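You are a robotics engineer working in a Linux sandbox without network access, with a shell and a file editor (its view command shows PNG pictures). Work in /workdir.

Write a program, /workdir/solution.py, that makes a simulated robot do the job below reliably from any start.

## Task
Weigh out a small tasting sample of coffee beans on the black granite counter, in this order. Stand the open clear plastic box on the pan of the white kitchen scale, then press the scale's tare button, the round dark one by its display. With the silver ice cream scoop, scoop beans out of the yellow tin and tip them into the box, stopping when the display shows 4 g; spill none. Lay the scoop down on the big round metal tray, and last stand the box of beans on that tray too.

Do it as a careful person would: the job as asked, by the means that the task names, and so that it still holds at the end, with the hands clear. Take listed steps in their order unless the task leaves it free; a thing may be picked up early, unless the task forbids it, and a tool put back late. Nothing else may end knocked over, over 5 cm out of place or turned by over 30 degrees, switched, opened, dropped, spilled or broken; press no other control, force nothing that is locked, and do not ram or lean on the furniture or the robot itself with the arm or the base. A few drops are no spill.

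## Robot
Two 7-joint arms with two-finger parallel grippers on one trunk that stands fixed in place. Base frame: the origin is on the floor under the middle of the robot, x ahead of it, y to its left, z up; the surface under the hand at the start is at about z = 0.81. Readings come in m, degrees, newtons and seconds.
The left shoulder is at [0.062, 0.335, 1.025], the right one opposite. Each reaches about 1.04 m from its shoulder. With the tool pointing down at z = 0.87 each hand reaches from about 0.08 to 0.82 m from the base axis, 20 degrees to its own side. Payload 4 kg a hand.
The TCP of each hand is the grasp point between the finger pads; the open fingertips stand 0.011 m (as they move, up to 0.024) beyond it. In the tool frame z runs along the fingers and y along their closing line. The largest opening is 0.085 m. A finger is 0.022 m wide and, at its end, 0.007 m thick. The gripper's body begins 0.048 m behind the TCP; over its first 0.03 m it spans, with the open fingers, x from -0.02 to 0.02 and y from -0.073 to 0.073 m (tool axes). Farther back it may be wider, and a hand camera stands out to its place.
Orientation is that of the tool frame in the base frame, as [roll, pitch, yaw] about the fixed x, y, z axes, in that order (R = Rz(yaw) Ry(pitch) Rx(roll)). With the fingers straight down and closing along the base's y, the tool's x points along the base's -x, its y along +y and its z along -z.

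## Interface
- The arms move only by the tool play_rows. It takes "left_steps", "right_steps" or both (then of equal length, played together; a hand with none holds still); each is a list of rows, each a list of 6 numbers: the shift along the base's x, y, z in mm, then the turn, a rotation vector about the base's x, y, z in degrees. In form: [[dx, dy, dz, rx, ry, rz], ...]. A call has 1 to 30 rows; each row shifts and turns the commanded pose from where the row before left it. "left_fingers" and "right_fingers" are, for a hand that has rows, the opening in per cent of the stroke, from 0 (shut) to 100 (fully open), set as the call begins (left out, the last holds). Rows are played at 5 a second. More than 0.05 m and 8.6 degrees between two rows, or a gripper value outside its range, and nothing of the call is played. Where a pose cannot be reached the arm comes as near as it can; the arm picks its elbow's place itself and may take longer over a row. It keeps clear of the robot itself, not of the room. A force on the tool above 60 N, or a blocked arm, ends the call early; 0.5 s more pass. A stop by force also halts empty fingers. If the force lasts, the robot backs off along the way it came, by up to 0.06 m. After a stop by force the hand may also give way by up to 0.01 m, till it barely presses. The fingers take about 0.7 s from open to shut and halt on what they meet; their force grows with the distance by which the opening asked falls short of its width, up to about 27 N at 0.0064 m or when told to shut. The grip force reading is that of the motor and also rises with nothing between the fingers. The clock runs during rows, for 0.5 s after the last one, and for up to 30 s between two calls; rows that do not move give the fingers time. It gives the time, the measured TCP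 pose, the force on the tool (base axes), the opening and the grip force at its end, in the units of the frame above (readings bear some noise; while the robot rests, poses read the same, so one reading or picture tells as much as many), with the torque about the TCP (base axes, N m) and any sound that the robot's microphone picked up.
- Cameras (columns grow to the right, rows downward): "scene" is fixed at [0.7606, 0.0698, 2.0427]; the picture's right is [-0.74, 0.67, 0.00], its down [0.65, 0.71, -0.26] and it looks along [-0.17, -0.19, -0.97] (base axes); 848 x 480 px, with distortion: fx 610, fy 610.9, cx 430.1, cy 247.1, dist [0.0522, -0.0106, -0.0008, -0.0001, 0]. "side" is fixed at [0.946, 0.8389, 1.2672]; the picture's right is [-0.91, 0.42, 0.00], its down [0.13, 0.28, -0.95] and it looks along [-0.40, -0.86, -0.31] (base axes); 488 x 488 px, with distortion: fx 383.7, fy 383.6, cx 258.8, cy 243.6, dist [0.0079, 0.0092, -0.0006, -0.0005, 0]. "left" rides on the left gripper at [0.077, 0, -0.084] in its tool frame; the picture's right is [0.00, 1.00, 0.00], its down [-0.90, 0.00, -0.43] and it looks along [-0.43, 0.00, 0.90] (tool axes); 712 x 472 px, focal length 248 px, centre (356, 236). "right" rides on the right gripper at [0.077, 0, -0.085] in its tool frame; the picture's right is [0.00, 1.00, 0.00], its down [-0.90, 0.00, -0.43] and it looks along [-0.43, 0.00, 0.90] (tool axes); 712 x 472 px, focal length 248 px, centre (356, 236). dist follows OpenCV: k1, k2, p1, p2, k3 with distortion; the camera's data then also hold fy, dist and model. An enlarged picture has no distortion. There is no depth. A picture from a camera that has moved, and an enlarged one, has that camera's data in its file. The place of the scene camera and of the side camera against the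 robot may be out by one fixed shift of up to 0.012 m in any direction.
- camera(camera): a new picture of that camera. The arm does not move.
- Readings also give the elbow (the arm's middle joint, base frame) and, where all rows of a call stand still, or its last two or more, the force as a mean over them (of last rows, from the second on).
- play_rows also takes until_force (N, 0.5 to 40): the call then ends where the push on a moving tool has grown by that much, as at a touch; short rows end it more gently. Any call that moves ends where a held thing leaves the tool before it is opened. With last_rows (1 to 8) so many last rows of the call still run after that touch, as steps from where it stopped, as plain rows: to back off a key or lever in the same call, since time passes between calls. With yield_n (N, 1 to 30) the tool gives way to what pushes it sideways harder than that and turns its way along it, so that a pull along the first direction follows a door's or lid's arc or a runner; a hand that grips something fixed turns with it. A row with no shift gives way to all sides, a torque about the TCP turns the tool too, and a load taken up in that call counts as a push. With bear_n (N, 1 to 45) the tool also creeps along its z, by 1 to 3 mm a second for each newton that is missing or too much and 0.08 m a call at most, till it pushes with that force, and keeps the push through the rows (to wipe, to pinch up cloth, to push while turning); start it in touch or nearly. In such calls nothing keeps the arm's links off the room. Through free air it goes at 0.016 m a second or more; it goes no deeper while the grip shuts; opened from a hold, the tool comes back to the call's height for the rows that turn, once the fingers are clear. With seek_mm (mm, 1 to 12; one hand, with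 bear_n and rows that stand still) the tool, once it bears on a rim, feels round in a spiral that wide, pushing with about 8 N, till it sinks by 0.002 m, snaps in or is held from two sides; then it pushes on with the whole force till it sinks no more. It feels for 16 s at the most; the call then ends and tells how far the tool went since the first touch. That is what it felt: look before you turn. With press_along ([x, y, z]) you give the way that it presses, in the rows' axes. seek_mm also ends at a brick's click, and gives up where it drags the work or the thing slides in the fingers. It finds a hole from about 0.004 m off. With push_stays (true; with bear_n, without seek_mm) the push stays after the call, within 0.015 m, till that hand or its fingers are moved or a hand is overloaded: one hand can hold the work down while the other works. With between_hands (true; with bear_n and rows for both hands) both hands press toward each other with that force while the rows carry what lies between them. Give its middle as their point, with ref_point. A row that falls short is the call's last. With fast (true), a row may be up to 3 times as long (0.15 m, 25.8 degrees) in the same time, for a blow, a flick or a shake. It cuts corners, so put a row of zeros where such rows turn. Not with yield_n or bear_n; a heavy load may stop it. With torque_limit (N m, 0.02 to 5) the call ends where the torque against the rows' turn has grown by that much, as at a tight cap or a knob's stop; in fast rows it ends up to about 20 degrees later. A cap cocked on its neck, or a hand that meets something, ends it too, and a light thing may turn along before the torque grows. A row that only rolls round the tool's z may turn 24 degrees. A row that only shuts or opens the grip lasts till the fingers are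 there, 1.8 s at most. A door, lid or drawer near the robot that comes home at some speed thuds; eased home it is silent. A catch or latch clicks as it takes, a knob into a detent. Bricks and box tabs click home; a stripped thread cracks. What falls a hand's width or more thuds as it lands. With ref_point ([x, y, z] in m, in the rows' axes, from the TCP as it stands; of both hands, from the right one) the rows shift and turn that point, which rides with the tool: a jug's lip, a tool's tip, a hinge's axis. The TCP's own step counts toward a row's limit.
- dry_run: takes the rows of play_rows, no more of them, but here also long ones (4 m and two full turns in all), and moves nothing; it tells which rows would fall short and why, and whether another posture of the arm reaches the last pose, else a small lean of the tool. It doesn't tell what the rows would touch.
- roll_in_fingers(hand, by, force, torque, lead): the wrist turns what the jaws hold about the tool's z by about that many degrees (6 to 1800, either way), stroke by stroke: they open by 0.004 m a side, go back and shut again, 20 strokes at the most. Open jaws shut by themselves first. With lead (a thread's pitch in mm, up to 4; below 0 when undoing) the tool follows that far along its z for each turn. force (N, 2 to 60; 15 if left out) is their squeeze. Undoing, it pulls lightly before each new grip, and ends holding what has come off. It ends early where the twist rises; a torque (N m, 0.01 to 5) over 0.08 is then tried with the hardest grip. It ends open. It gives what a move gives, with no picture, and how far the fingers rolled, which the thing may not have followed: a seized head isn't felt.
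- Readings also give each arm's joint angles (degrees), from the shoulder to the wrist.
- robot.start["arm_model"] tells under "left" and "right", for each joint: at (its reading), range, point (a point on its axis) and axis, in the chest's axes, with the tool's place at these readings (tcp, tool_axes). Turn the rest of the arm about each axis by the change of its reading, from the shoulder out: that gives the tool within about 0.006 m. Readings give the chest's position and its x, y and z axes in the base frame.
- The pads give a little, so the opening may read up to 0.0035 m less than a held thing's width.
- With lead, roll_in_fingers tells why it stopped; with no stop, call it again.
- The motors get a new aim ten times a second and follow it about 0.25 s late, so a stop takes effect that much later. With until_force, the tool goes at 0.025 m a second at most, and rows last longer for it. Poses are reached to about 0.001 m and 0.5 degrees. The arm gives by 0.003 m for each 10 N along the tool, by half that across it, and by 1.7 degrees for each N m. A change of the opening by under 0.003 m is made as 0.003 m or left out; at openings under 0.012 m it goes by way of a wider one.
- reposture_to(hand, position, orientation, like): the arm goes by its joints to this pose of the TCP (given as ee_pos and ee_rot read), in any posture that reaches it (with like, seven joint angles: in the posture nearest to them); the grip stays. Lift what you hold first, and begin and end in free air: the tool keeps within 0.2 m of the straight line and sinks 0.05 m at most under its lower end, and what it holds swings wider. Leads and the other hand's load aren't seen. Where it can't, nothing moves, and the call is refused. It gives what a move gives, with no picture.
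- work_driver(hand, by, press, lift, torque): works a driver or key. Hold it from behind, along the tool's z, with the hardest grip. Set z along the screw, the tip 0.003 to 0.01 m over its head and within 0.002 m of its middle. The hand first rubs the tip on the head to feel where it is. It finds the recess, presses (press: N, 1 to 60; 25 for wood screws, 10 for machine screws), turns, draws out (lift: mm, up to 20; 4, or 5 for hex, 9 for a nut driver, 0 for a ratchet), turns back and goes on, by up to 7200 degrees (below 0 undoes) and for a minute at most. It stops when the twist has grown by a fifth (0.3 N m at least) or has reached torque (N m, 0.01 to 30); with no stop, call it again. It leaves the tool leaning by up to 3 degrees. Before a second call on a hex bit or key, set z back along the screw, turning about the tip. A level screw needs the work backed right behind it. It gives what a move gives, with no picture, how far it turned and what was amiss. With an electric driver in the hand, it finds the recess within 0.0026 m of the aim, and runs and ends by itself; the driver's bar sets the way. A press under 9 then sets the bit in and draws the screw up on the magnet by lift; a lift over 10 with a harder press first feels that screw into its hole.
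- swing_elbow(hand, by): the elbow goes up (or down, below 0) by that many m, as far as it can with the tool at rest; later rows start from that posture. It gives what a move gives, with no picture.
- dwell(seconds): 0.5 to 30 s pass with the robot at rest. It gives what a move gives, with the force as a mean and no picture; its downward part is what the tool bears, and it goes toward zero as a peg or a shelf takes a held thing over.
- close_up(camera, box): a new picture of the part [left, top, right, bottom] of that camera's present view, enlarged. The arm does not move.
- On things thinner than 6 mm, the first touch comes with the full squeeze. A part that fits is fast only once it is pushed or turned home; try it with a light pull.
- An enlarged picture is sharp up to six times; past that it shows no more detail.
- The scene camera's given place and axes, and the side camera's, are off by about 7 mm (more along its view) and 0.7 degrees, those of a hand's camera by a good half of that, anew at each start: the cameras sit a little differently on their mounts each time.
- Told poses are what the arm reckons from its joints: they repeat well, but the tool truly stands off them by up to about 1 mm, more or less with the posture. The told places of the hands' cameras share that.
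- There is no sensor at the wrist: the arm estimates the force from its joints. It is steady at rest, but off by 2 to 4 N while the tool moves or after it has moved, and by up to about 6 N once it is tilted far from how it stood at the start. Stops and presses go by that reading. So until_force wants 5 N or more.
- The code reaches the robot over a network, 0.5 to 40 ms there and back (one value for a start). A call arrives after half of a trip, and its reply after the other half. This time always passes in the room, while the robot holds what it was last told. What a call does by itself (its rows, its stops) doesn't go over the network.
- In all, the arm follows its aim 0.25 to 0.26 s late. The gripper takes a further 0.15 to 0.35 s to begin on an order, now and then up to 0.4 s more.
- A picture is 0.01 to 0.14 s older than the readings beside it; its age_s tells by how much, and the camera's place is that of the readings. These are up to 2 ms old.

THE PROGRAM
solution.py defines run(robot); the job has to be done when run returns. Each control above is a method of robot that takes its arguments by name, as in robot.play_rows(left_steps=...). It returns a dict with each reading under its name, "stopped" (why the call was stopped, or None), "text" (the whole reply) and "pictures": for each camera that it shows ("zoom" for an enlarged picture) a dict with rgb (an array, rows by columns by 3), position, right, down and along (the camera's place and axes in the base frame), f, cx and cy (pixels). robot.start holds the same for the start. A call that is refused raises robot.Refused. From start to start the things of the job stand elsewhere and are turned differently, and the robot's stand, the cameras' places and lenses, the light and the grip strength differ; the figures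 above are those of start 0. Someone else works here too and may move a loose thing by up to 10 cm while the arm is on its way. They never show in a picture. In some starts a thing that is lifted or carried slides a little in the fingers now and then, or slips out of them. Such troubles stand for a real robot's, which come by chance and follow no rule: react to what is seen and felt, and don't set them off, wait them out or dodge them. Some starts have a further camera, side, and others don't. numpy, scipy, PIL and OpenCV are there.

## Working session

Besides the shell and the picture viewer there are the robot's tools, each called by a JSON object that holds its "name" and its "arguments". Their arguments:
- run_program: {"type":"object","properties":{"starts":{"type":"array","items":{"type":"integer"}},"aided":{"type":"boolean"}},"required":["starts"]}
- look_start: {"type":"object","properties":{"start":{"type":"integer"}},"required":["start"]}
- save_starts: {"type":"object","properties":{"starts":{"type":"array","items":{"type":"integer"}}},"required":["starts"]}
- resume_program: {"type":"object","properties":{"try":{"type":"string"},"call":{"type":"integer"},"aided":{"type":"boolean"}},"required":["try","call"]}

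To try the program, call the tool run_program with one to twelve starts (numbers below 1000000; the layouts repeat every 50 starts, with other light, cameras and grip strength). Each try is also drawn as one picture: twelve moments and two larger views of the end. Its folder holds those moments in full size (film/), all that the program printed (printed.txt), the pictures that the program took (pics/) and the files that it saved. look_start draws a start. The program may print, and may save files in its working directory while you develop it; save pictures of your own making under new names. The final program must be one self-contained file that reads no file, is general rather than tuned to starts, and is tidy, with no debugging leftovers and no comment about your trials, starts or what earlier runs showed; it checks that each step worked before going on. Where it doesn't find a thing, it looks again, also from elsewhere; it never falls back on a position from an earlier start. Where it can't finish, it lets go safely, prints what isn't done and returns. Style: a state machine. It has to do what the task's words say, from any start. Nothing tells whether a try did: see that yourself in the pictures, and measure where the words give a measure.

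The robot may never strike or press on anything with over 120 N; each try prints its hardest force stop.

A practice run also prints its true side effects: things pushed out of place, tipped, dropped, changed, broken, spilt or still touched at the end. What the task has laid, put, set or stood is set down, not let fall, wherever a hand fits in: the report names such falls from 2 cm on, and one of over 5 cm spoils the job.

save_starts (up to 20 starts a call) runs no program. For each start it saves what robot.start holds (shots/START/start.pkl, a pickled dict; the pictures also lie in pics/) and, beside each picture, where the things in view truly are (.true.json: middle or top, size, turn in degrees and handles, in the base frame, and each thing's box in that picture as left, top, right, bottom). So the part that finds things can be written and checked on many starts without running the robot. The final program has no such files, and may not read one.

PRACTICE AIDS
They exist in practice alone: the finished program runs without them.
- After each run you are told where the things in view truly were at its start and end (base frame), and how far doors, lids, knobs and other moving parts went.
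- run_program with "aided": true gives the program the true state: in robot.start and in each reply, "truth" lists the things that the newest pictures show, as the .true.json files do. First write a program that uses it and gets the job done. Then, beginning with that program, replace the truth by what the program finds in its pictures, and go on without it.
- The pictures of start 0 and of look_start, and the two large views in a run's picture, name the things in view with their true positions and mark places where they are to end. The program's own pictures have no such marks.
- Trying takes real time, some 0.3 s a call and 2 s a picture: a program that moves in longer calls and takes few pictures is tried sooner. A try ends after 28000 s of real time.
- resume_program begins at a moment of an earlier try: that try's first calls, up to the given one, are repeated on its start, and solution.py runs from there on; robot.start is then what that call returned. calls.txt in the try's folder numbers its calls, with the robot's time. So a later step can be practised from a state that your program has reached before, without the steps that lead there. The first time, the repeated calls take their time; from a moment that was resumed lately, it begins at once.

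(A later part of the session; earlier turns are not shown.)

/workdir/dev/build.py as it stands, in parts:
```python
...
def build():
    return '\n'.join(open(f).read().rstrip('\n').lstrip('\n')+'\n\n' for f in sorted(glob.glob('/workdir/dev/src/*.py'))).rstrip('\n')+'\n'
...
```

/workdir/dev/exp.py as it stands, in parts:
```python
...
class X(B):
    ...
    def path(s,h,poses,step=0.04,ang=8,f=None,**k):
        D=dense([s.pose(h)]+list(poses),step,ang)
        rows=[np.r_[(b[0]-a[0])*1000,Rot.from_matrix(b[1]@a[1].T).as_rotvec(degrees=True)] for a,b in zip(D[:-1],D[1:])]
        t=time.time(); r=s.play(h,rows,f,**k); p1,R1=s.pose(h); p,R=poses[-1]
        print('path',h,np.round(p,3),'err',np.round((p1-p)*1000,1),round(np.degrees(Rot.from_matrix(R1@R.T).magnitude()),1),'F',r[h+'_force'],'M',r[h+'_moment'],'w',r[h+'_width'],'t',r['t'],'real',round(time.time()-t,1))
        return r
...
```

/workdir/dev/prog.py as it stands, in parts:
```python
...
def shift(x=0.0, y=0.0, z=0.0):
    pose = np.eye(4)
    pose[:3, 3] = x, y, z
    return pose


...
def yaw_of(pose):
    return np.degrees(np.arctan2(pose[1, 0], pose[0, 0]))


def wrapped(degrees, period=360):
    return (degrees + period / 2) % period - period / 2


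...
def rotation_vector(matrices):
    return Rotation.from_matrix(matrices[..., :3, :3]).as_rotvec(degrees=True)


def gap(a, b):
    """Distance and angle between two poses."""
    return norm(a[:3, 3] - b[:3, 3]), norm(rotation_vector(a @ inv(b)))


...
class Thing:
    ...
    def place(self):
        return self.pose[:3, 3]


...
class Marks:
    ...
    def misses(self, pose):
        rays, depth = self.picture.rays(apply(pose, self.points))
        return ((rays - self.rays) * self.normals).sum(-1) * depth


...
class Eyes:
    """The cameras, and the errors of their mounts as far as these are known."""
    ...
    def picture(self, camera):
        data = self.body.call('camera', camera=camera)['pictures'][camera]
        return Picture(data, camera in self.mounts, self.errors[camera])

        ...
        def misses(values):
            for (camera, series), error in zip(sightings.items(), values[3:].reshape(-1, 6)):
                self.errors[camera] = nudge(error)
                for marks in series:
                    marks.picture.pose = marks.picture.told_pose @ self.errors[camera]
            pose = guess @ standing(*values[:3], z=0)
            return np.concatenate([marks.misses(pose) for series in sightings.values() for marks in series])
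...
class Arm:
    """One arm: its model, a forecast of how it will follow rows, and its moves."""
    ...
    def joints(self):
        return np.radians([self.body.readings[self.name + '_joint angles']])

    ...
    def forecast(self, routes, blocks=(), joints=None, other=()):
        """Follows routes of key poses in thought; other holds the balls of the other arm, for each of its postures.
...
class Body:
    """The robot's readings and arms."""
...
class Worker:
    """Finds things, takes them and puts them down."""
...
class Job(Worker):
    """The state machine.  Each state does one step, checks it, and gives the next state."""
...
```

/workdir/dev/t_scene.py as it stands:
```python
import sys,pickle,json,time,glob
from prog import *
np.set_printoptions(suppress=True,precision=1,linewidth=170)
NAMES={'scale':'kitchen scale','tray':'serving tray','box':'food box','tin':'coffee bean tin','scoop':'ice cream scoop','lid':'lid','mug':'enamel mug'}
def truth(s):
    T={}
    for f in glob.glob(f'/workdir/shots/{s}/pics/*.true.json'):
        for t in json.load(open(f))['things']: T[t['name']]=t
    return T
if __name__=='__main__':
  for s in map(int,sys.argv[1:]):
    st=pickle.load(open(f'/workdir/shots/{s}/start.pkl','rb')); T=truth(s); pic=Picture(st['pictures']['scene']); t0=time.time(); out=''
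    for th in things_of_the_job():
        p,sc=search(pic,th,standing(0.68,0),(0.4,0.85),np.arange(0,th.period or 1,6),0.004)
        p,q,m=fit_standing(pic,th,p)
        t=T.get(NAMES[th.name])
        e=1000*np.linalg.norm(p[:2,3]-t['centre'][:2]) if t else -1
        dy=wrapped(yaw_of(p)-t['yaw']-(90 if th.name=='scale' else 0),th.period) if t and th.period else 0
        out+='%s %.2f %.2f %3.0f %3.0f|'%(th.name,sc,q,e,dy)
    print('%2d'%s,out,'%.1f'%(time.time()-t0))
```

```bash
cd /workdir; cat dev/src/70_job.py; cat dev/fake.py dev/build.py
```

```text
# ----------------------------------------------------------------------------------------- the job

TRIES = 4
MOST_DIGS = 8


class Job(Worker):
    """The state machine.  Each state does one step, checks it, and gives the next state."""

    def __init__(self, robot):
        super().__init__(robot)
        self.undone = ['stand the box on the scale', 'tare the scale', f'weigh out {TARGET_GRAMS} g',
                       'lay the scoop on the tray', 'stand the box on the tray']
        self.tin_home = None
        self.picking_grip = None
        self.scooping = None
        self.reader = None
        self.beans_on_scoop = False
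        self.grams = 0
        self.digs = 0
        self.depth = DIG_DEPTH

    def run(self):
        state, failures = self.survey, Counter()
        while state:
            try:
                state = state()
            except Trouble as trouble:
                print(f'{state.__name__}: {trouble}')
                failures[state] += 1
                if failures[state] >= TRIES:
                    self.give_up()
                    break
                self.recover()
        print('Not done: ' + '; '.join(self.undone) if self.undone else 'Done.')

    def mark_done(self, words):
        self.undone = [step for step in self.undone if words not in step]

    def recover(self):
        """Takes the free hands away and looks whether things have moved."""
        self.reader = None
        try:
            self.park()
            picture = self.eyes.picture('scene')
        except Trouble as trouble:
            print(f'recover: {trouble}')
            return
        for thing in self.standing_things():
            before = thing.pose
            if self.spot(picture, thing) and gap(before, thing.pose)[0] < 0.012 and gap(before, thing.pose)[1] < 6:
                thing.pose = before

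    def give_up(self):
        """Empties the scoop, sets down what the hands hold, brings the tin back and takes the hands away."""
        steps = [self.empty_scoop] + [lambda arm=arm: self.set_aside(arm) for arm in self.arms] + [self.return_tin, self.park]
        for step in steps:
            try:
                step()
            except Trouble as trouble:
                print(f'give_up: {trouble}')

    def set_aside(self, arm, cost_of=None):
        if arm.holding:
            places = self.free_places(arm.holding, range(0, 360, 30), cost_of or (lambda spot: 4 * level_gap(spot, arm.pose)), 120)
            self.put(arm, places, self.uncurl(arm))

    # The display

    def view_display(self, arms, other=None, unlike=None):
        """Takes a free hand to where its camera has the display in plain view."""
        display = (self.scale.pose @ DISPLAY.pose @ shift(z=DISPLAY.height))[:3, 3]
        views = []
        for cost, pose in views_of(0.7 * display + 0.3 * (self.scale.pose @ PAN)[:3, 3], 0.26, (15, 35, 52), 30):
            sight = np.linspace(display, (pose @ CAMERA_PLACE)[:3, 3], 14)[1:]
            room = min(block.distance(sight).min() for block in self.blocks(self.scale)) - 0.02
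            if other is not None:
                room = min(room, (norm(sight[:, None, None] - other, axis=-1) - BALL_RADII).min() - 0.025)
            if room > 0 and (unlike is None or norm(sight[-1] - (unlike @ CAMERA_PLACE)[:3, 3]) > 0.1):
                views.append((cost / 2 + 30 * max(0.02 - room, 0), pose))
        self.reader = self.go_to_view(views, arms, other)

    def read(self):
        """The grams on the display."""
        for attempt in range(3):
            if self.reader is None or attempt:
                scooper = self.holder(self.scoop)
                self.view_display([arm for arm in self.arms if not arm.holding], scooper and scooper.posture(),
                                  self.reader and self.reader.pose)
                self.spot(self.eyes.picture(self.reader.name), self.scale)
            grams = read_display(self.eyes.close_up(self.reader.name, (self.scale.pose @ shift(-0.02))[:3, 3], 0.11), self.scale.pose)
            if grams is not None:
                return grams
        raise Trouble('the display cannot be read')

    # States

    def survey(self):
        for arm in self.arms:
            arm.straighten()
        self.overview = self.eyes.picture('scene')
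        for thing in self.things:
            self.spot(self.overview, thing, anywhere=True)
        for thing in (self.scale, self.tray, self.box, self.tin, self.scoop):
            if thing.pose is None:
                self.find(thing)
        if self.mug.pose is None:
            self.spot(self.look_from_above((self.tin.place + self.scoop.place) / 2, 0.42), self.mug)
        self.park()
        self.calibrate()
        self.park()
        self.overview = self.eyes.picture('scene')
        for thing in self.standing_things(self.scale, self.mug):
            self.spot(self.overview, thing)
        self.tin_home = self.tin.pose
        return self.box_to_scale

    def box_to_scale(self):
        pan = self.scale.pose @ PAN
        self.bring(self.box, box_grips(), [(0, pan @ turn('z', yaw)) for yaw in (90, -90)])
        self.reader = None
        if self.read() < 30 or level_gap(self.box.pose, self.scale.pose @ PAN) > 0.02:
            raise Trouble('the box does not stand on the pan')
        self.mark_done('box on the scale')
        return self.tare

    def tare(self):
        button = self.scale.pose @ BUTTON.pose @ shift(z=BUTTON.height)
        presses = [(abs(lean) / 40, button @ turn('z', yaw) @ leaning(lean) @ shift(0.008 * np.sign(lean), 0, -0.024))
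                   for yaw, lean in product(range(0, 360, 20), (-20, 0, 20, 30, 40))]
        options = [(choice, arm) for arm in self.arms for choice in
                   arm.rank([arm.way_to(raised(pose, HOVER)) + [pose] for _, pose in presses],
                            np.array([cost for cost, _ in presses]), self.blocks(self.scale))]
        if not options:
            raise OutOfReach('no hand reaches the tare button')
        choice, arm = min(options, key=lambda option: option[0].cost)
        press = inv(self.scale.pose) @ presses[choice.index][1]
        self.reader = None
        self.park(self.body.other(arm))
        arm.go(arm.way_to(raised(self.scale.pose @ press, HOVER)), QUICK, 0)
        if not self.still_there(self.scale, arm):
            raise Trouble('the scale has moved')
        arm.go([raised(self.scale.pose @ press, 0.008)])
        arm.play([[0, 0, -2, 0, 0, 0]] * 9, until_force=8)
        arm.go([raised(self.scale.pose @ press, HOVER)])
        for _ in range(4):
            if self.read() == 0:
                self.mark_done('tare')
                return self.fetch_tin
            self.body.call('dwell', seconds=1.5)
        raise Trouble('the display did not go to zero')

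    def scooping_from_home(self, tin_pose):
        """The cheapest scooping plan of either arm, with that arm, or None."""
        blocks = self.blocks(self.tin, self.scoop) + [TIN.at(tin_pose)]
        plans = [(plan_scooping(arm, digging_grips()[0][1], tin_pose, self.box.pose, blocks, arm.home_joints), arm)
                 for arm in self.arms if norm(tin_pose[:2, 3] - arm.shoulder[:2]) < 0.66]
        return min((pair for pair in plans if pair[0]), key=lambda pair: pair[0].cost, default=None)

    def fetch_tin(self):
        """Brings the tin nearer if the scoop cannot be worked in it where it stands."""
        self.reader = None
        if self.holder(self.tin) or not self.scooping_from_home(self.tin.pose):
            arm = min(self.arms, key=lambda arm: norm(arm.shoulder - self.tin.place))

            def cost_of(spot):
                return (8 * max(abs(norm(spot[:2, 3] - arm.shoulder[:2]) - 0.5) - 0.06, 0)
                        + 2 * level_gap(spot, self.box.pose) + 2 * level_gap(spot, self.tin.pose))
            spots = [(cost, spot) for cost, spot in self.free_places(self.tin, [0], cost_of, 5) if self.scooping_from_home(spot)]
            self.bring(self.tin, tin_grips(), [(cost + abs(by) / 100, spot @ turn('z', yaw_of(self.tin.pose) + by))
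                                               for (cost, spot), by in product(spots, (-40, 0, 40))])
        return self.take_scoop

    def take_scoop(self):
        """Takes the scoop from behind, the bowl pointing away from the wrist."""
        def scooping(arm, grip, joints):
            lifted = raised(arm.forward(joints)[0][0], CARRY_HEIGHT)
            return next((plan_scooping(arm, grip, self.tin.pose, self.box.pose, self.blocks(self.scoop), choice.joints)
                         for choice in arm.rank([[lifted]], 0, [], joints)), None)
        self.reader = None
        arm = self.holder(self.scoop)
        if arm is None:
            try:
                arm = self.take(self.scoop, digging_grips(), scooping)
            except OutOfReach:
                return self.turn_scoop
            self.picking_grip = arm.grip
        arm.go([at_least(arm.pose, COUNTER + CARRY_HEIGHT)])
        self.check_grip(arm, sliding=True)
        return self.dig

    def turn_scoop(self):
        """Lays the scoop so that it can be taken from behind."""
        found = self.scooping_from_home(self.tin.pose)
        if not found:
            return self.fetch_tin
        arm, grip = found[1], digging_grips()[0][1]

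        def cost_of(spot):
            return 6 * max(abs(norm(spot[:2, 3] - arm.shoulder[:2]) - 0.6) - 0.1, 0) + 3 * level_gap(spot, self.scoop.pose)
        places = self.free_places(self.scoop, range(0, 360, 20), cost_of, 120)
        choices = arm.rank([arm.way_to(pose @ grip, arm.home_joints) for _, pose in places], np.array([cost for cost, _ in places]),
                           self.blocks(self.scoop), arm.home_joints)
        self.bring(self.scoop, scoop_grips(), [(2 * choice.cost, places[choice.index][1]) for choice in choices[:15]])
        return self.take_scoop

    def check_grip(self, arm, sliding):
        """Looks how the scoop sits in the fingers, where it may pivot and slide; gives the picture."""
        picture = self.eyes.close_up(arm.name, (arm.pose @ inv(arm.grip) @ BOWL)[:3, 3], 0.062)
        grip = measure_grip(picture, arm.pose, arm.grip, sliding)
        if grip is not None:
            arm.grip = grip
        return picture

    def enter_tin(self, arm, heading):
        """Brings the bowl into the tin's mouth; gives the frame there."""
        def frame():
            return standing(*self.tin.place[:2], heading)
        for _ in range(3):
            arm.go([bowl_at(frame(), CARRY_HEIGHT) @ arm.grip], eased=self.beans_on_scoop)
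            before = self.tin.pose
            if not self.spot(self.eyes.picture(arm.name), self.tin):
                self.reader = None
                self.find(self.tin)
            elif level_gap(before, self.tin.pose) < 0.01:
                break
        else:
            raise Trouble('the tin cannot be seen well enough to scoop from it')
        if level_gap(before, self.tin.pose) > 0.06 or arm.feel_toward(bowl_at(frame(), MOUTH_HEIGHT) @ arm.grip, 8) > 0.01:
            arm.go([raised(arm.pose, 0.05)])
            raise Trouble('the scoop met something on its way into the tin')
        self.spot(self.check_grip(arm, sliding=True), self.tin)
        return frame()

    def dig(self):
        arm = self.holder(self.scoop)
        if arm is None:
            return self.take_scoop
        helper = self.body.other(arm)
        if self.digs >= MOST_DIGS:
            raise Trouble('the scoop does not bring up enough beans')
        arm.go([at_least(arm.pose @ inv(arm.grip) @ BOWL, COUNTER + CARRY_HEIGHT) @ inv(BOWL) @ arm.grip])
        self.scooping = plan_scooping(arm, arm.grip, self.tin.pose, self.box.pose, self.blocks())
        if self.scooping is None:
            return self.regrip
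        self.post_reader(arm, helper)
        frame = self.enter_tin(arm, yaw_of(self.scooping.tin_frame))
        self.digs += 1
        self.beans_on_scoop = True
        arm.go([pose @ arm.grip for pose in plunge(frame)])
        arm.go([pose @ arm.grip for pose in dig_stroke(frame, self.depth)], SLOW)
        self.spot(self.check_grip(arm, sliding=False), self.tin)
        frame = standing(*self.tin.place[:2], yaw_of(frame))
        arm.go([pose @ arm.grip for pose in settling(frame)])
        arm.play([[0, 0, 20, 0, 0, 0], [0, 0, -20, 0, 0, 0]] * 2)
        self.check_grip(arm, sliding=False)
        arm.go([bowl_at(frame, CARRY_HEIGHT) @ arm.grip], eased=True)
        return self.pour

    def post_reader(self, arm, helper):
        """Has the other hand watch the display from outside the room that the scooping takes."""
        _, tin_frame, box_frame, side = self.scooping
        keys = [bowl_at(tin_frame, CARRY_HEIGHT), plunge(tin_frame)[-1], bowl_at(tin_frame, CARRY_HEIGHT),
                bowl_at(box_frame, CARRY_HEIGHT), *rolling(box_frame, POUR_HEIGHT, -side * 30, side * 90, step=31)]
        postures = arm.posture(arm.forecast(np.array([keys]) @ arm.grip)[1][0])
        if self.reader is not helper or helper.slack(helper.joints, helper.pose[None], [], postures)[1, 0] < ENOUGH_SLACK:
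            self.view_display([helper], postures)
            self.spot(self.eyes.picture(helper.name), self.scale)
        self.grams = self.read()

    def pour(self):
        """Tips the bowl a little further at a time and jogs it, so that the beans trickle."""
        arm = self.holder(self.scoop)
        if arm is None:
            return self.take_scoop
        _, _, frame, side = self.scooping
        before, tilt = self.grams, CARRY_PITCH
        above = at_height(bowl_at(frame, 0), bowl_at(COUNTER_MIDDLE, CARRY_HEIGHT)[2, 3]) @ arm.grip
        arm.go([above], eased=True)
        arm.go([bowl_at(frame, POUR_HEIGHT) @ arm.grip], eased=True)
        jog = np.r_[35 * self.box.pose[:3, 0] * np.sign(self.box.pose[:3, 0] @ frame[:3, 0]), 0, 0, 0]
        self.grams = self.read()
        while self.grams < TARGET_GRAMS and tilt < FULL_TILT:
            near = self.grams >= TARGET_GRAMS - 1
            tilt += 1.5 if near else 3
            rows = arm.rows_to([bowl_at(frame, POUR_HEIGHT, roll=side * roll_for(tilt)) @ arm.grip], STEADY)
            arm.check_hold(arm.play([*rows, jog, -jog] + [0 * jog] * (2 if self.grams else 0), fast=True))
            self.grams = self.read()
        arm.go([pose @ arm.grip for pose in rolling(frame, POUR_HEIGHT, side * roll_for(tilt), 0, step=6)])
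        arm.go([above], eased=True)
        self.grams = self.read()
        if self.grams >= TARGET_GRAMS:
            return self.empty_scoop
        if self.grams - before < 1:
            self.depth = max(self.depth - 0.003, 0.014)
        return self.dig

    def empty_scoop(self):
        """Tips what is left back into the tin, to either side, as beans also lie on the bowl's edges."""
        arm = self.holder(self.scoop)
        if arm and self.beans_on_scoop:
            arm.go([at_least(arm.pose @ inv(arm.grip) @ BOWL, COUNTER + CARRY_HEIGHT) @ inv(BOWL) @ arm.grip])
            frame = self.enter_tin(arm, yaw_of(self.scooping.tin_frame))
            if self.reader:
                self.grams = self.read()
                self.park(self.reader)
                self.reader = None
            for side in (1, -1):
                frame = self.tip_out(arm, frame, side)
            self.beans_on_scoop = False
            arm.go([bowl_at(frame, CARRY_HEIGHT) @ arm.grip])
        if self.grams == TARGET_GRAMS:
            self.mark_done('weigh')
        return self.lay_scoop

    def tip_out(self, arm, frame, side):
        """Rolls the bowl over in the tin's mouth, at a heading where the wrist can, and shakes it; gives the new frame."""
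        def turning(by, pitch):
            return [bowl_at(frame @ turn('z', by * part), MOUTH_HEIGHT, CARRY_PITCH + (pitch - CARRY_PITCH) * part)
                    for part in np.linspace(0, 1, 7)[1:]]
        options = list(product(range(-90, 91, 15), (35, 48), (115, 100, 85)))
        routes = [np.array(turning(by, pitch)[1::2] + [bowl_at(frame @ turn('z', by), MOUTH_HEIGHT, pitch, side * roll * part)
                                                       for part in (0.33, 0.67, 1)]) @ arm.grip for by, pitch, roll in options]
        for choice in arm.rank(routes, np.array([(115 - roll) / 20 for _, _, roll in options]), self.blocks()):
            by, pitch, roll = options[choice.index]
            turned = frame @ turn('z', by)
            arm.go([pose @ arm.grip for pose in turning(by, pitch) + rolling(turned, MOUTH_HEIGHT, 0, side * roll, pitch)], QUICK)
            arm.play([[0, 0, 30, 0, 0, 0], [0, 0, -30, 0, 0, 0]] * 2, fast=True)
            arm.go([pose @ arm.grip for pose in rolling(turned, MOUTH_HEIGHT, side * roll, 0, pitch) + [bowl_at(turned, MOUTH_HEIGHT)]], QUICK)
            return turned
        raise OutOfReach('the wrist cannot tip the scoop out')

    def uncurl(self, arm):
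        """For laying it down, takes the scoop as it was picked up; gives how far its bowl has sunk since."""
        if arm.holding is not self.scoop or self.picking_grip is None:
            return 0.0
        sag = max((self.picking_grip @ inv(arm.grip) @ BOWL)[2, 3] * -1 + BOWL[2, 3], 0.001)
        arm.grip = self.picking_grip
        return sag

    def regrip(self):
        """Lays the scoop down to take it afresh."""
        arm = self.holder(self.scoop)
        self.empty_scoop()
        self.set_aside(arm)
        return self.fetch_tin

    def tray_places(self, thing, offsets):
        """Poses at these offsets (x, y) from the tray's middle, turned every way, where the thing has room on its floor."""
        outline = top_edge(thing.shape, 'grey', spacing=0.02).points
        poses = [standing(*self.tray.place[:2], yaw, COUNTER + TRAY_FLOOR) @ shift(*offset)
                 for yaw, offset in product(range(0, 360, 20), offsets)]
        return [pose for pose in poses if norm((apply(pose, outline) - self.tray.place)[:, :2], axis=1).max() < TRAY_FLOOR_RADIUS
                and all(block.side_distance(apply(pose, outline)).min() > 0.02 for block in self.blocks(thing, self.tray))]

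    def on_tray(self, thing):
        return not self.holder(thing) and level_gap(thing.pose, self.tray.pose) < TRAY_FLOOR_RADIUS - 0.04

    def lay_scoop(self):
        """Lays the scoop to one side of the tray, by way of the counter and the other hand if the tray is far."""
        self.reader = None
        self.spot(self.eyes.picture('scene'), self.tray)
        places = [(6 * (0.09 - abs((inv(pose) @ self.tray.pose)[1, 3])), pose) for pose in
                  self.tray_places(self.scoop, list(product((0, -0.03, -0.055), (-0.09, -0.06, -0.03, 0.03, 0.06, 0.09))))]
        arm = self.holder(self.scoop)
        if arm:
            sag = self.uncurl(arm)
            try:
                self.put(arm, places, sag)
            except OutOfReach:
                partner = self.body.other(arm)
                self.put(arm, self.free_places(self.scoop, range(0, 360, 30), lambda spot: 8 * max(
                    norm(spot[:2, 3] - partner.shoulder[:2]) - 0.65, 0) + level_gap(spot, self.tray.pose), 150), sag)
        self.picking_grip = None
        if not self.on_tray(self.scoop):
            arm = self.bring(self.scoop, scoop_grips(), places)
        if arm:
            self.spot(self.eyes.picture(arm.name), self.scoop)
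        if not self.on_tray(self.scoop):
            raise Trouble('the scoop does not lie on the tray')
        self.mark_done('scoop on the tray')
        return self.return_tin

    def return_tin(self):
        if self.tin_home is not None and (self.holder(self.tin) or level_gap(self.tin.pose, self.tin_home) > 0.03):
            self.bring(self.tin, tin_grips(), [(abs(by) / 20, self.tin_home @ turn('z', by)) for by in (-10, 0, 10)])
        return self.box_to_tray

    def box_to_tray(self):
        if not self.on_tray(self.box):
            offsets = [offset for offset in product((-0.06, -0.03, 0, 0.03, 0.06), (-0.07, -0.035, 0, 0.035, 0.07)) if norm(offset) < 0.08]
            self.bring(self.box, box_grips(), [(8 * level_gap(pose, self.tray.pose), pose) for pose in self.tray_places(self.box, offsets)])
        return self.finish

    def finish(self):
        self.park()
        picture = self.eyes.picture('scene')
        for thing in (self.tray, self.box, self.scoop):
            self.spot(picture, thing)
        if not self.on_tray(self.box):
            raise Trouble('the box does not stand on the tray')
        self.mark_done('box on the tray')
        return None


def run(robot):
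    Job(robot).run()
"""Kinematic stand-in for the robot, with perception replaced by the truth: tests the planning."""
import sys,time,json,glob,pickle,traceback
sys.path.insert(0,'/workdir/dev')
import prog as S
from prog import *
from t_scene import truth,NAMES
class Fake:
    class Refused(Exception): pass
    def __init__(s,n):
        s.start=pickle.load(open(f'/workdir/shots/{n}/start.pkl','rb')); s.b=Body(s); s.t=0; s.r=dict(s.start); s.b.readings=s.r
        s.q={a.name:a.joints for a in s.b.arms}; s.pics=0
    def out(s):
        for a in s.b.arms:
            T=a.forward(s.q[a.name])[0][0]
            s.r[a.name+'_ee_pos']=T[:3,3].tolist(); s.r[a.name+'_ee_rot']=Rotation.from_matrix(T[:3,:3]).as_euler('xyz',degrees=True).tolist(); s.r[a.name+'_joint angles']=np.degrees(s.q[a.name][0]).tolist()
        s.r['stopped']=None; s.r['t']=s.t; return dict(s.r)
    def play_rows(s,**k):
        for a in s.b.arms:
            rows=k.get(a.name+'_steps')
            if rows is None: continue
            T=a.forward(s.q[a.name])[0][0]; assert 1<=len(rows)<=30
            for r in rows:
                m=3 if k.get('fast') else 1
                assert norm(r[:3])<=50*m and norm(r[3:])<=8.6*m,r
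                T=T.copy(); T[:3,3]+=np.array(r[:3])/1000; T[:3,:3]=Rotation.from_rotvec(r[3:],degrees=True).as_matrix()@T[:3,:3]
                for i in range(3): s.q[a.name]=a.follow(s.q[a.name],T[None])
                s.t+=max(0.2,norm(r[:3])/25 if k.get('until_force') else 0)
            f=k.get(a.name+'_fingers')
            if f is not None:
                s.r[a.name+'_width']=f*0.00085 if f else (0.0265 if s.r[a.name+'_width']>0.045 else 0.007); s.t+=0.8*(len(rows)==1)
        s.t+=0.5; return s.out()
    def reposture_to(s,hand,position,orientation,like): s.q[hand]=np.radians([like]); s.t+=5; s.rep+=1; return s.out()
    rep=0
    def dwell(s,seconds): s.t+=seconds; return s.out()
    def camera(s,camera): s.pics+=1; return {'pictures':s.start['pictures']}
    def close_up(s,camera,box): s.pics+=1; return {'pictures':{'zoom':s.start['pictures'][camera]}}
def go(n,verbose=False):
    T=truth(n); robot=Fake(n); log=[]
    class J(Job):
        def spot(s,picture,thing,anywhere=False):
            if thing.pose is None:
                t=T.get(NAMES[thing.name]); sc=T['kitchen scale']; F=standing(*sc['centre'][:2],sc['yaw']+90)
                if t: thing.pose=standing(*t['centre'][:2],t['yaw']+90*(thing.name=='scale'))
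                else: thing.pose=F@(shift(0.18,0.44) if thing.name=='mug' else standing(-0.14,-0.4,90,0))
            return True
        def put(s,arm,places,sag=0.):
            th=arm.holding; Job.put(s,arm,places,sag); log.append('%s:%s(%.2f %.2f)'%(arm.name[0],th.name,*th.place[:2]))
    state={'n':0}
    def rd(p,pose):
        if 'tare' in ' '.join(j.undone): return 80 if 'box on the scale' in ' '.join(j.undone) else 0
        state['n']+=1; return min(4,state['n']//7)
    S.read_display=rd; S.measure_grip=lambda p,t,g,sl: g if sl else g@turn('y',DROOP); S.search=lambda *a:(None,1); S.fit=lambda *a:(None,1,1); Eyes.calibrate=lambda s,a,g:g
    S.print=lambda *a: log.append('!'+' '.join(map(str,a)))
    t0=time.process_time(); j=J(robot)
    try: j.run()
    except Exception: log.append(traceback.format_exc()[-900:])
    print(n,'t %.0f cpu %.0f pics %d rep %d'%(robot.t,time.process_time()-t0,robot.pics,robot.rep),'head %.0f %.0f %d'%(yaw_of(j.scooping.tin_frame),yaw_of(j.scooping.box_frame),j.scooping.roll_side) if j.scooping else '',' '.join(log),flush=True)
DROOP=-4
if __name__=='__main__':
    for n in map(int,sys.argv[1:]): go(n)
import glob,sys
def build():
    return '\n'.join(open(f).read().rstrip('\n').lstrip('\n')+'\n\n' for f in sorted(glob.glob('/workdir/dev/src/*.py'))).rstrip('\n')+'\n'
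if __name__=='__main__':
    open(sys.argv[1] if len(sys.argv)>1 else '/workdir/dev/prog.py','w').write(build())
```

```bash
cd /workdir; sed -n 1,25p dev/t_scene.py; cat > dev/lay.py <<'EOF'
import sys
sys.path.insert(0,'/workdir/dev')
from t_scene import truth,NAMES
for n in range(30):
    T=truth(n)
    print(n,' '.join('%s(%.2f %.2f %4.0f)'%(k[:5],*T[v]['centre'][:2],T[v]['yaw']+(90 if k=='scale' else 0)) if v in T else k+'(-)' for k,v in NAMES.items()))
EOF
python dev/lay.py
```

```text
import sys,pickle,json,time,glob
from prog import *
np.set_printoptions(suppress=True,precision=1,linewidth=170)
NAMES={'scale':'kitchen scale','tray':'serving tray','box':'food box','tin':'coffee bean tin','scoop':'ice cream scoop','lid':'lid','mug':'enamel mug'}
def truth(s):
    T={}
    for f in glob.glob(f'/workdir/shots/{s}/pics/*.true.json'):
        for t in json.load(open(f))['things']: T[t['name']]=t
    return T
if __name__=='__main__':
  for s in map(int,sys.argv[1:]):
    st=pickle.load(open(f'/workdir/shots/{s}/start.pkl','rb')); T=truth(s); pic=Picture(st['pictures']['scene']); t0=time.time(); out=''
    for th in things_of_the_job():
        p,sc=search(pic,th,standing(0.68,0),(0.4,0.85),np.arange(0,th.period or 1,6),0.004)
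        p,q,m=fit_standing(pic,th,p)
        t=T.get(NAMES[th.name])
        e=1000*np.linalg.norm(p[:2,3]-t['centre'][:2]) if t else -1
        dy=wrapped(yaw_of(p)-t['yaw']-(90 if th.name=='scale' else 0),th.period) if t and th.period else 0
        out+='%s %.2f %.2f %3.0f %3.0f|'%(th.name,sc,q,e,dy)
    print('%2d'%s,out,'%.1f'%(time.time()-t0))
0 scale(0.62 -0.10    0) tray(0.85 -0.44   95) box(0.50 -0.30  -90) tin(0.79 0.08  -91) scoop(0.48 0.25   31) lid(0.48 -0.50  -90) mug(-)
1 scale(0.62 0.14    0) tray(0.83 -0.20  161) box(0.50 -0.06  -90) tin(0.81 0.20   34) scoop(0.48 0.38  133) lid(0.48 -0.26  -90) mug(-)
2 scale(0.57 0.11    0) tray(0.84 -0.40 -115) box(0.41 -0.10  -13) tin(0.42 0.34   48) scoop(0.61 0.67   83) lid(0.43 -0.29  -90) mug(-)
3 scale(0.65 0.00    0) tray(0.88 -0.36  -80) box(0.41 -0.15  -42) tin(0.51 0.39   51) scoop(0.67 0.38  127) lid(0.51 -0.40  -90) mug(-)
4 scale(0.57 0.20    0) tray(0.78 -0.29  112) box(0.40 -0.01 -154) tin(0.59 0.35  162) scoop(0.45 0.56 -123) lid(0.43 -0.20  -90) mug(-)
5 scale(0.57 0.11    0) tray(0.86 -0.25  168) box(0.48 -0.08   -9) tin(0.49 0.30 -100) scoop(0.43 0.54   93) lid(0.43 -0.29  -90) mug(-)
6 scale(0.57 -0.07    0) tray(0.81 -0.58   92) box(0.45 -0.23  179) tin(0.38 0.22  -52) scoop(0.61 0.20  -35) lid(0.43 -0.47  -90) mug(-)
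7 scale(0.68 0.10    0) tray(0.88 -0.34  -80) box(0.41 -0.04   12) tin(0.90 0.31  -92) scoop(0.53 0.30 -175) lid(0.54 -0.30  -90) mug(-)
8 scale(0.57 -0.15    0) tray(0.78 -0.53  -81) box(0.46 -0.31 -167) tin(0.63 0.29   33) scoop(0.41 0.28   26) lid(0.43 -0.55  -90) mug(0.75 0.28  -90)
9 scale(0.57 0.13    0) tray(0.77 -0.24  147) box(0.38 -0.04   94) tin(0.62 0.45   84) scoop(0.51 0.60   87) lid(0.43 -0.27  -90) mug(-)
10 scale(0.57 0.07    0) tray(0.85 -0.30   74) box(0.40 -0.11  -25) tin(0.70 0.35  129) scoop(0.38 0.36  -99) lid(0.43 -0.33  -90) mug(0.75 0.50  -90)
11 scale(0.68 0.00    0) tray(0.90 -0.34 -180) box(0.46 -0.23  -11) tin(0.87 0.15  119) scoop(0.69 0.52  -39) lid(0.54 -0.40  -90) mug(-)
12 scale(0.57 -0.04    0) tray(0.79 -0.45 -157) box(0.40 -0.29   -3) tin(0.79 0.21 -102) scoop(0.41 0.24 -123) lid(0.43 -0.44  -90) mug(-)
13 scale(0.62 0.09    0) tray(0.88 -0.30   44) box(0.50 -0.07  177) tin(0.46 0.28  180) scoop(0.71 0.32   21) lid(0.48 -0.31  -90) mug(-)
14 scale(0.57 0.00    0) tray(0.81 -0.53 -137) box(0.41 -0.17  -14) tin(0.48 0.23    3) scoop(0.50 0.47 -156) lid(0.43 -0.40  -90) mug(-)
15 scale(0.53 0.00    0) tray(0.81 -0.51  -77) box(0.40 -0.16   -1) tin(0.66 0.30  102) scoop(0.40 0.37  102) lid(0.39 -0.40  -90) mug(-)
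16 scale(0.62 -0.14    0) tray(0.85 -0.54   -5) box(0.47 -0.35  153) tin(0.46 0.04   23) scoop(0.65 0.39  144) lid(0.48 -0.54  -90) mug(-)
17 scale(0.57 -0.04    0) tray(0.78 -0.51 -146) box(0.40 -0.24  136) tin(0.47 0.19  -74) scoop(0.45 0.51  -91) lid(0.43 -0.45  -90) mug(-)
18 scale(0.57 0.21    0) tray(0.74 -0.31  -97) box(0.41 0.04    7) tin(0.55 0.37   13) scoop(0.43 0.65 -170) lid(0.43 -0.19  -90) mug(-)
19 scale(0.77 -0.10  180) tray(0.58 0.46  -89) box(0.91 0.05 -178) tin(0.72 -0.28 -147) scoop(0.75 -0.41    5) lid(-) mug(-)
20 scale(0.57 -0.12    0) tray(0.82 -0.60  179) box(0.49 -0.32 -101) tin(0.73 0.06  -15) scoop(0.47 0.08   38) lid(0.43 -0.53  -90) mug(-)
21 scale(0.71 0.00    0) tray(0.88 -0.40  -73) box(0.52 -0.07   76) tin(0.88 0.24  163) scoop(0.63 0.57   96) lid(0.57 -0.40  -90) mug(-)
22 scale(0.57 -0.14    0) tray(0.78 -0.55  133) box(0.39 -0.31 -101) tin(0.76 -0.06    6) scoop(0.59 0.34  -25) lid(0.43 -0.54  -90) mug(-)
23 scale(0.57 0.18    0) tray(0.79 -0.22  -84) box(0.48 -0.02  -79) tin(0.43 0.54  -21) scoop(0.71 0.38 -165) lid(0.43 -0.22  -90) mug(-)
24 scale(0.57 0.15    0) tray(0.83 -0.39  100) box(0.42 -0.04   33) tin(0.59 0.33 -176) scoop(0.45 0.47  -95) lid(0.43 -0.25  -90) mug(-)
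25 scale(0.77 -0.05    0) tray(0.93 -0.38  -90) box(0.61 -0.25   40) tin(0.56 0.16  158) scoop(0.62 0.50   29) lid(0.63 -0.45  -90) mug(-)
26 scale(0.57 0.18    0) tray(0.79 -0.24   85) box(0.40 0.00  179) tin(0.77 0.47 -167) scoop(0.45 0.56 -115) lid(0.43 -0.22  -90) mug(-)
27 scale(0.69 0.00    0) tray(0.85 -0.33  -90) box(0.55 -0.17   21) tin(0.46 0.25 -140) scoop(0.46 0.43  -85) lid(0.55 -0.40  -90) mug(-)
28 scale(0.57 -0.14    0) tray(0.76 -0.47   -4) box(0.40 -0.26   85) tin(0.72 0.11 -125) scoop(0.42 0.24  119) lid(0.43 -0.54  -90) mug(0.75 0.30  -90)
29 scale(0.57 -0.20    0) tray(0.83 -0.61 -138) box(0.45 -0.40  -90) tin(0.75 -0.03  118) scoop(0.47 0.19 -128) lid(0.43 -0.60  -90) mug(-)
```

View /workdir/start0/pics/000_scene.png

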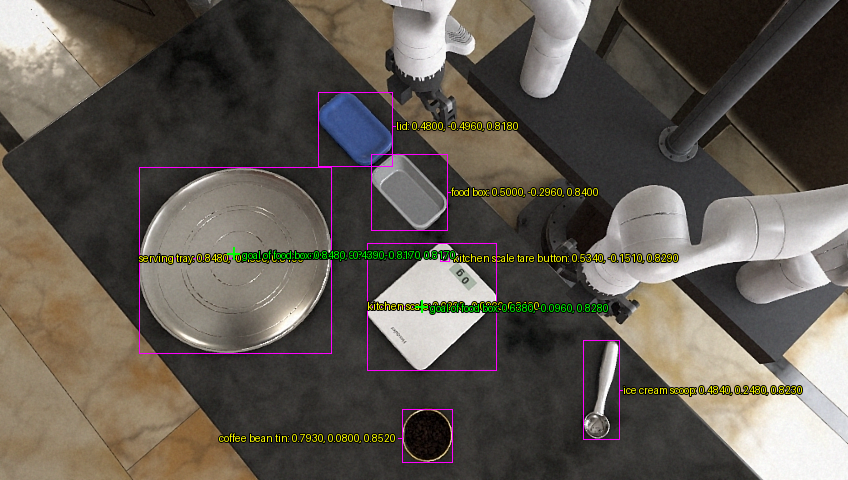

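```bash
cd /workdir; ls runs | tail -5; d=$(ls -d runs/* | tail -1); ls $d; head -20 $d/calls.txt | cut -c1-200; head -30 $d/printed.txt | cut -c1-250; ls $d/pics | head; sed -n 1,60p dev/base.py
```

```text
012_start63
013_start213
013_start263
013_start313
013_start363
calls.txt
film
film.png
pics
printed.txt
solution.py
1 1.5 s play_rows
2 3.2 s play_rows
3 4.2 s play_rows
4 5.7 s play_rows
5 9.2 s play_rows
6 10.4 s play_rows
7 16.1 s play_rows
8 17.5 s play_rows
9 19.1 s play_rows
10 22.3 s play_rows
11 22.4 s camera
12 25.4 s play_rows
13 26.7 s play_rows
14 28.3 s play_rows
15 29.8 s play_rows
16 33.0 s play_rows
17 34.1 s play_rows
18 37.6 s play_rows
19 37.7 s close_up
20 39.0 s play_rows
path left [0.52 0.38 1.1 ] err [-0.5  1.3 -1.1] 0.5 F [0.2, -0.4, -0.9] M [-0.03, 0.06, -0.04] w 0.0851 t 1.5 real 3.4
path right [ 0.496 -0.111  0.923] err [ 0.1 -0.1 -0.1] 0.2 F [0.6, -2.0, 1.7] M [0.38, 0.21, 0.11] w 0.0344 t 3.2 real 3.1
path right [ 0.496 -0.111  0.863] err [-0.4  0.1  0.2] 0.2 F [2.3, -0.5, 0.8] M [0.08, 0.32, 0.14] w 0.0344 t 4.2 real 1.5
path right [0.596 0.094 0.881] err [ 0.2 -0.4  0.4] 0.3 F [1.2, -0.9, 2.1] M [0.03, 0.37, 0.17] w 0.0068 t 9.2 real 10.1
path right [0.534 0.039 0.985] err [-0.6  0.2 -0.4] 0.1 F [2.3, 1.7, 0.1] M [-0.14, 0.52, 0.16] w 0.034 t 16.1 real 21.8
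path right [0.534 0.039 0.857] err [ 0.  -0.6 -0.1] 0.1 F [2.2, -0.7, 1.0] M [0.18, 0.45, 0.03] w 0.0 t 17.5 real 5.8
stopped stopped in row 5 (right hand): the force on the tool changed by as much as was asked; the commanded pose now lies on the row's line, as far along as the tool got
path right [0.534 0.039 0.847] err [ 0.1 -0.3  5.9] 0.1 F [1.3, -1.4, 3.9] M [0.12, 0.31, 0.06] w 0.0 t 19.1 real 7.2
path right [ 0.675 -0.056  0.978] err [-19.6  14.    0.5] 12.8 F [1.8, 0.8, 0.6] M [-0.16, 0.25, 0.08] w 0.0 t 22.3 real 15.8
path left [0.658 0.297 0.97 ] err [ 0.2 -1.  -0.4] 0.2 F [-1.6, -0.9, -1.5] M [0.07, -0.3, -0.2] w 0.0511 t 25.4 real 15.7
path left [0.658 0.297 0.83 ] err [-0.2 -0.2  0.1] 0.9 F [-0.3, -0.6, 2.5] M [-0.12, 0.43, 0.04] w 0.0511 t 26.7 real 7.8
stopped stopped in row 4 (left hand): the held thing left the tool; the commanded pose is now the measured one
path left [0.658 0.297 0.98 ] err [-1.2 -0.2 -1.5] 0.7 F [0.1, -0.7, -0.3] M [0.09, -0.17, -0.18] w 0.0 t 29.8 real 11.4
[(-4.3, -90, -40), (-2.3, -75, -40), (-1.3, -60, -40), (5.3, -90, -55)]
path left [0.458 0.324 1.082] err [-1.1  0.5  0.3] 0.3 F [0.6, -0.3, 0.2] M [0.13, 0.22, 0.03] w 0.0 t 33.0 real 17.0
path left [0.458 0.324 0.997] err [ 1.1 -0.3 -0.5] 0.4 F [0.7, 0.2, 0.0] M [-0.03, 0.13, 0.05] w 0.0 t 34.1 real 5.5
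path left [0.458 0.369 0.967] err [-0.4 -0.   0.4] 0.5 F [0.0, -0.3, -0.4] M [0.12, 0.05, -0.06] w 0.0 t 37.6 real 20.0
BOWL dug 37.6
BOWL shaken 39.0
path left [0.58  0.191 0.952] err [ 0.2 -0.4 -0.3] 0.2 F [0.2, -0.6, 0.8] M [0.14, 0.12, 0.17] w 0.0 t 41.8 real 17.0
BOWL at box 41.8
READ rot24 tilt 38.5 43.4
READ rot24 tilt 41.0 45.3
READ rot24 tilt 43.5 47.0
READ rot24 tilt 46.0 48.8
READ rot24 tilt 48.5 50.7
READ rot24 tilt 51.0 52.5
READ rot24 tilt 53.5 54.3
READ rot24 tilt 56.0 56.1
READ rot24 tilt 58.5 58.0
000_left.json
000_left.png
000_right.json
000_right.png
000_scene.json
000_scene.png
000_side.json
000_side.png
014_right.json
014_right.png
import numpy as np, pickle, os, time
from scipy.spatial.transform import Rotation as Rot
def R_of(rpy): return Rot.from_euler('xyz',rpy,degrees=True).as_matrix()
def unit(v): v=np.array(v,float); return v/np.linalg.norm(v)
def tool(z,xhint):
    z=unit(z); x=np.array(xhint,float); x=unit(x-z*(x@z)); return np.c_[x,np.cross(z,x),z]
def Rv(v): return Rot.from_rotvec(np.radians(v)).as_matrix()
CAM=np.array([0.077,0,-0.0845]); CAMZ=unit([-0.43,0,0.9026])
class B:
    def __init__(s,robot):
        s.r=robot; s.s=dict(robot.start); s.truth={}; s.upd(robot.start)
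    def upd(s,r):
        s.s.update(r)
        for t in r.get('truth',[]) or []: s.truth[t['name']]=t
        return r
    def pose(s,h): return np.array(s.s[h+'_ee_pos']),R_of(s.s[h+'_ee_rot'])
    def rows(s,p0,R0,p,R,step=0.04,ang=8):
        w=Rot.from_matrix(R@R0.T).as_rotvec(degrees=True); d=np.array(p)-p0
        n=max(1,int(np.ceil(max(np.linalg.norm(d)/step,np.linalg.norm(w)/ang))))
        return [list(np.r_[d*1000,w]/n)]*n
    def play(s,h,rows,f=None,**k):
        for i in range(0,len(rows),30):
            a={h+'_steps':[[float(x) for x in r] for r in rows[i:i+30]]}
            if f is not None: a[h+'_fingers']=f
            r=s.upd(s.r.play_rows(**a,**k))
            if r['stopped']: print('stopped',r['stopped']); break
        return r
    def move(s,h,p,R=None,f=None,step=0.04,ang=8,**k):
        p0,R0=s.pose(h)
        if R is None: R=R0
        r=s.play(h,s.rows(p0,R0,p,R,step,ang),f,**k)
        p1,R1=s.pose(h)
        print('move',h,np.round(p,3),'err',np.round((p1-p)*1000,1),round(np.degrees(Rot.from_matrix(R1@R.T).magnitude()),1),'F',r[h+'_force'],'q',r[h+'_joint angles'])
        return r
    def look(s,h,target,view,dist,xhint):
        v=unit(view); Rc=tool(v,xhint); Rt=tool(CAMZ,[1,0,0]); R=Rc@Rt.T
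        return s.move(h,np.array(target)-v*dist-R@CAM,R)
    def px(s,pic,P):
        d=np.array(P)-pic['position']; z=d@pic['along']
        return np.array([pic['cx']+pic['f']*(d@pic['right'])/z,pic['cy']+pic['f']*(d@pic['down'])/z]),z
    def zoom(s,cam,P,rad,pic=None):
        if pic is None: pic=s.upd(s.r.camera(camera=cam))['pictures'][cam]
        c,z=s.px(pic,P); r=rad*pic['f']/z
        H,W=pic['rgb'].shape[:2]
        box=[int(max(0,c[0]-r*1.5)),int(max(0,c[1]-r)),int(min(W,c[0]+r*1.5)),int(min(H,c[1]+r))]
        return s.upd(s.r.close_up(camera=cam,box=box))
```

```bash
cd /workdir; cat > dev/wrap.py <<'EOF'


# ===== development logging
import time as _time, traceback as _tb
np.set_printoptions(suppress=True, precision=1, linewidth=200)
_N = {'scale':'kitchen scale','tray':'serving tray','box':'food box','tin':'coffee bean tin','scoop':'ice cream scoop','lid':'lid','mug':'enamel mug'}
_T = {}
_S = {'n': 0, 't': 0}
def _log(*a): print('[%d %.0fs]' % (_S['n'], _S['t']), *a, flush=True)
def _truth(r):
    for t in r.get('truth') or []: _T[t['name']] = t
_call = Body.call
def _logged_call(self, control, **k):
    _S['n'] += 1
    r = _call(self, control, **k)
    _S['t'] = r.get('t', _S['t']); _truth(r)
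    if r.get('stopped'): _log('  stopped', r['stopped'][:90])
    if control == 'reposture_to': _log('  reposture', k['hand'], np.array(r[k['hand'] + '_joint angles']), np.array(k['like']))
    if 'sound' in r and r['sound']: _log('  sound', r['sound'])
    return r
Body.call = _logged_call
def _err(thing):
    t = _T.get(_N[thing.name])
    if not t: return ''
    return 'err %s yaw %.1f' % (1000 * (thing.place[:2] - t['centre'][:2]), wrapped(yaw_of(thing.pose) - t['yaw'] - 90 * (thing.name == 'scale'), thing.period) if thing.period else 0)
_spot = Worker.spot
def _logged_spot(self, picture, thing, *a, **k):
    ok = _spot(self, picture, thing, *a, **k)
    _log('  spot', thing.name, 'hand' if picture.on_hand else 'fixed', *(('(%.3f %.3f %.0f)' % (*thing.place[:2], yaw_of(thing.pose)), _err(thing)) if ok else ('NOT SEEN',)))
    return ok
Worker.spot = _logged_spot
_go = Arm.go
def _logged_go(self, keys, *a, **k):
    q = np.degrees(self.forecast(np.array([keys]))[1][0, -1])
    try: return _go(self, keys, *a, **k)
    finally:
        d = np.degrees(self.joints[0]) - q
        _log('  go', self.name, np.round(1000 * keys[-1][:3, 3]).astype(int), 'off %.1f mm %.1f' % (1000 * gap(self.pose, keys[-1])[0], gap(self.pose, keys[-1])[1]), 'w %.1f' % (1000 * self.width),
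             'q', np.round(np.degrees(self.joints[0])).astype(int), *(('FORECAST OFF', np.round(d).astype(int)) if np.abs(d).max() > 6 else ()))
Arm.go = _logged_go
_feel = Arm.feel_toward
def _logged_feel(self, pose, force):
    r = _feel(self, pose, force); _log('  feel', self.name, 'short %.1f' % (1000 * r), self.body.readings[self.name + '_force']); return r
Arm.feel_toward = _logged_feel
_sf = Arm.set_fingers
def _logged_sf(self, o):
    _sf(self, o); _log('  fingers', self.name, o, 'w %.1f' % (1000 * self.width))
Arm.set_fingers = _logged_sf
_rd = read_display
def read_display(*a):
    g = _rd(*a); _log('  display', g); return g
_mg = measure_grip
def measure_grip(picture, tool, grip, sliding):
    g = _mg(picture, tool, grip, sliding)
    t = _T.get(_N['scoop'])
    if g is None: _log('  grip NOT SEEN')
    else: _log('  grip lean %.1f' % np.degrees(np.arctan2(g[0, 2], -g[2, 2])), 1000 * g[:3, 3], 'err', t and 1000 * ((tool @ inv(g) @ shift(z=0.013))[:3, 3] - t['centre']))
    return g
_cal = Eyes.calibrate
def _logged_cal(self, sightings, guess):
    import pickle
    pose = _cal(self, sightings, guess)
    for c, e in self.errors.items(): _log('  mount', c, len(sightings.get(c, [])), 1000 * e[:3, 3], np.round(rotation_vector(e), 2).tolist())
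    t = _T.get(_N['scale'])
    _log('  scale', t and 1000 * (pose[:2, 3] - t['centre'][:2]), 'rms', [round(1000 * float(np.median(np.abs(m.misses(pose)))), 2) for s in sightings.values() for m in s])
    return pose
Eyes.calibrate = _logged_cal
import functools as _ft
def _state(name):
    f = getattr(Job, name)
    @_ft.wraps(f)
    def g(self, *a, **k):
        _log('STATE', name, 'cpu %.1f' % _time.process_time()); return f(self, *a, **k)
    setattr(Job, name, g)
for _n in 'survey box_to_scale tare fetch_tin take_scoop turn_scoop dig pour empty_scoop regrip lay_scoop return_tin box_to_tray finish recover give_up'.split():
    if hasattr(Job, _n): _state(_n)
def run(robot):
    _truth(robot.start)
    try: Job(robot).run()
    except Exception: _tb.print_exc(file=__import__('sys').stdout)
EOF
cat > dev/mk.sh <<'EOF'
#!/bin/bash
cd /workdir; python dev/build.py; cat dev/prog.py dev/wrap.py > solution.py
EOF
chmod +x dev/mk.sh; dev/mk.sh; python -c "import solution"
```

```text
(no output)
```

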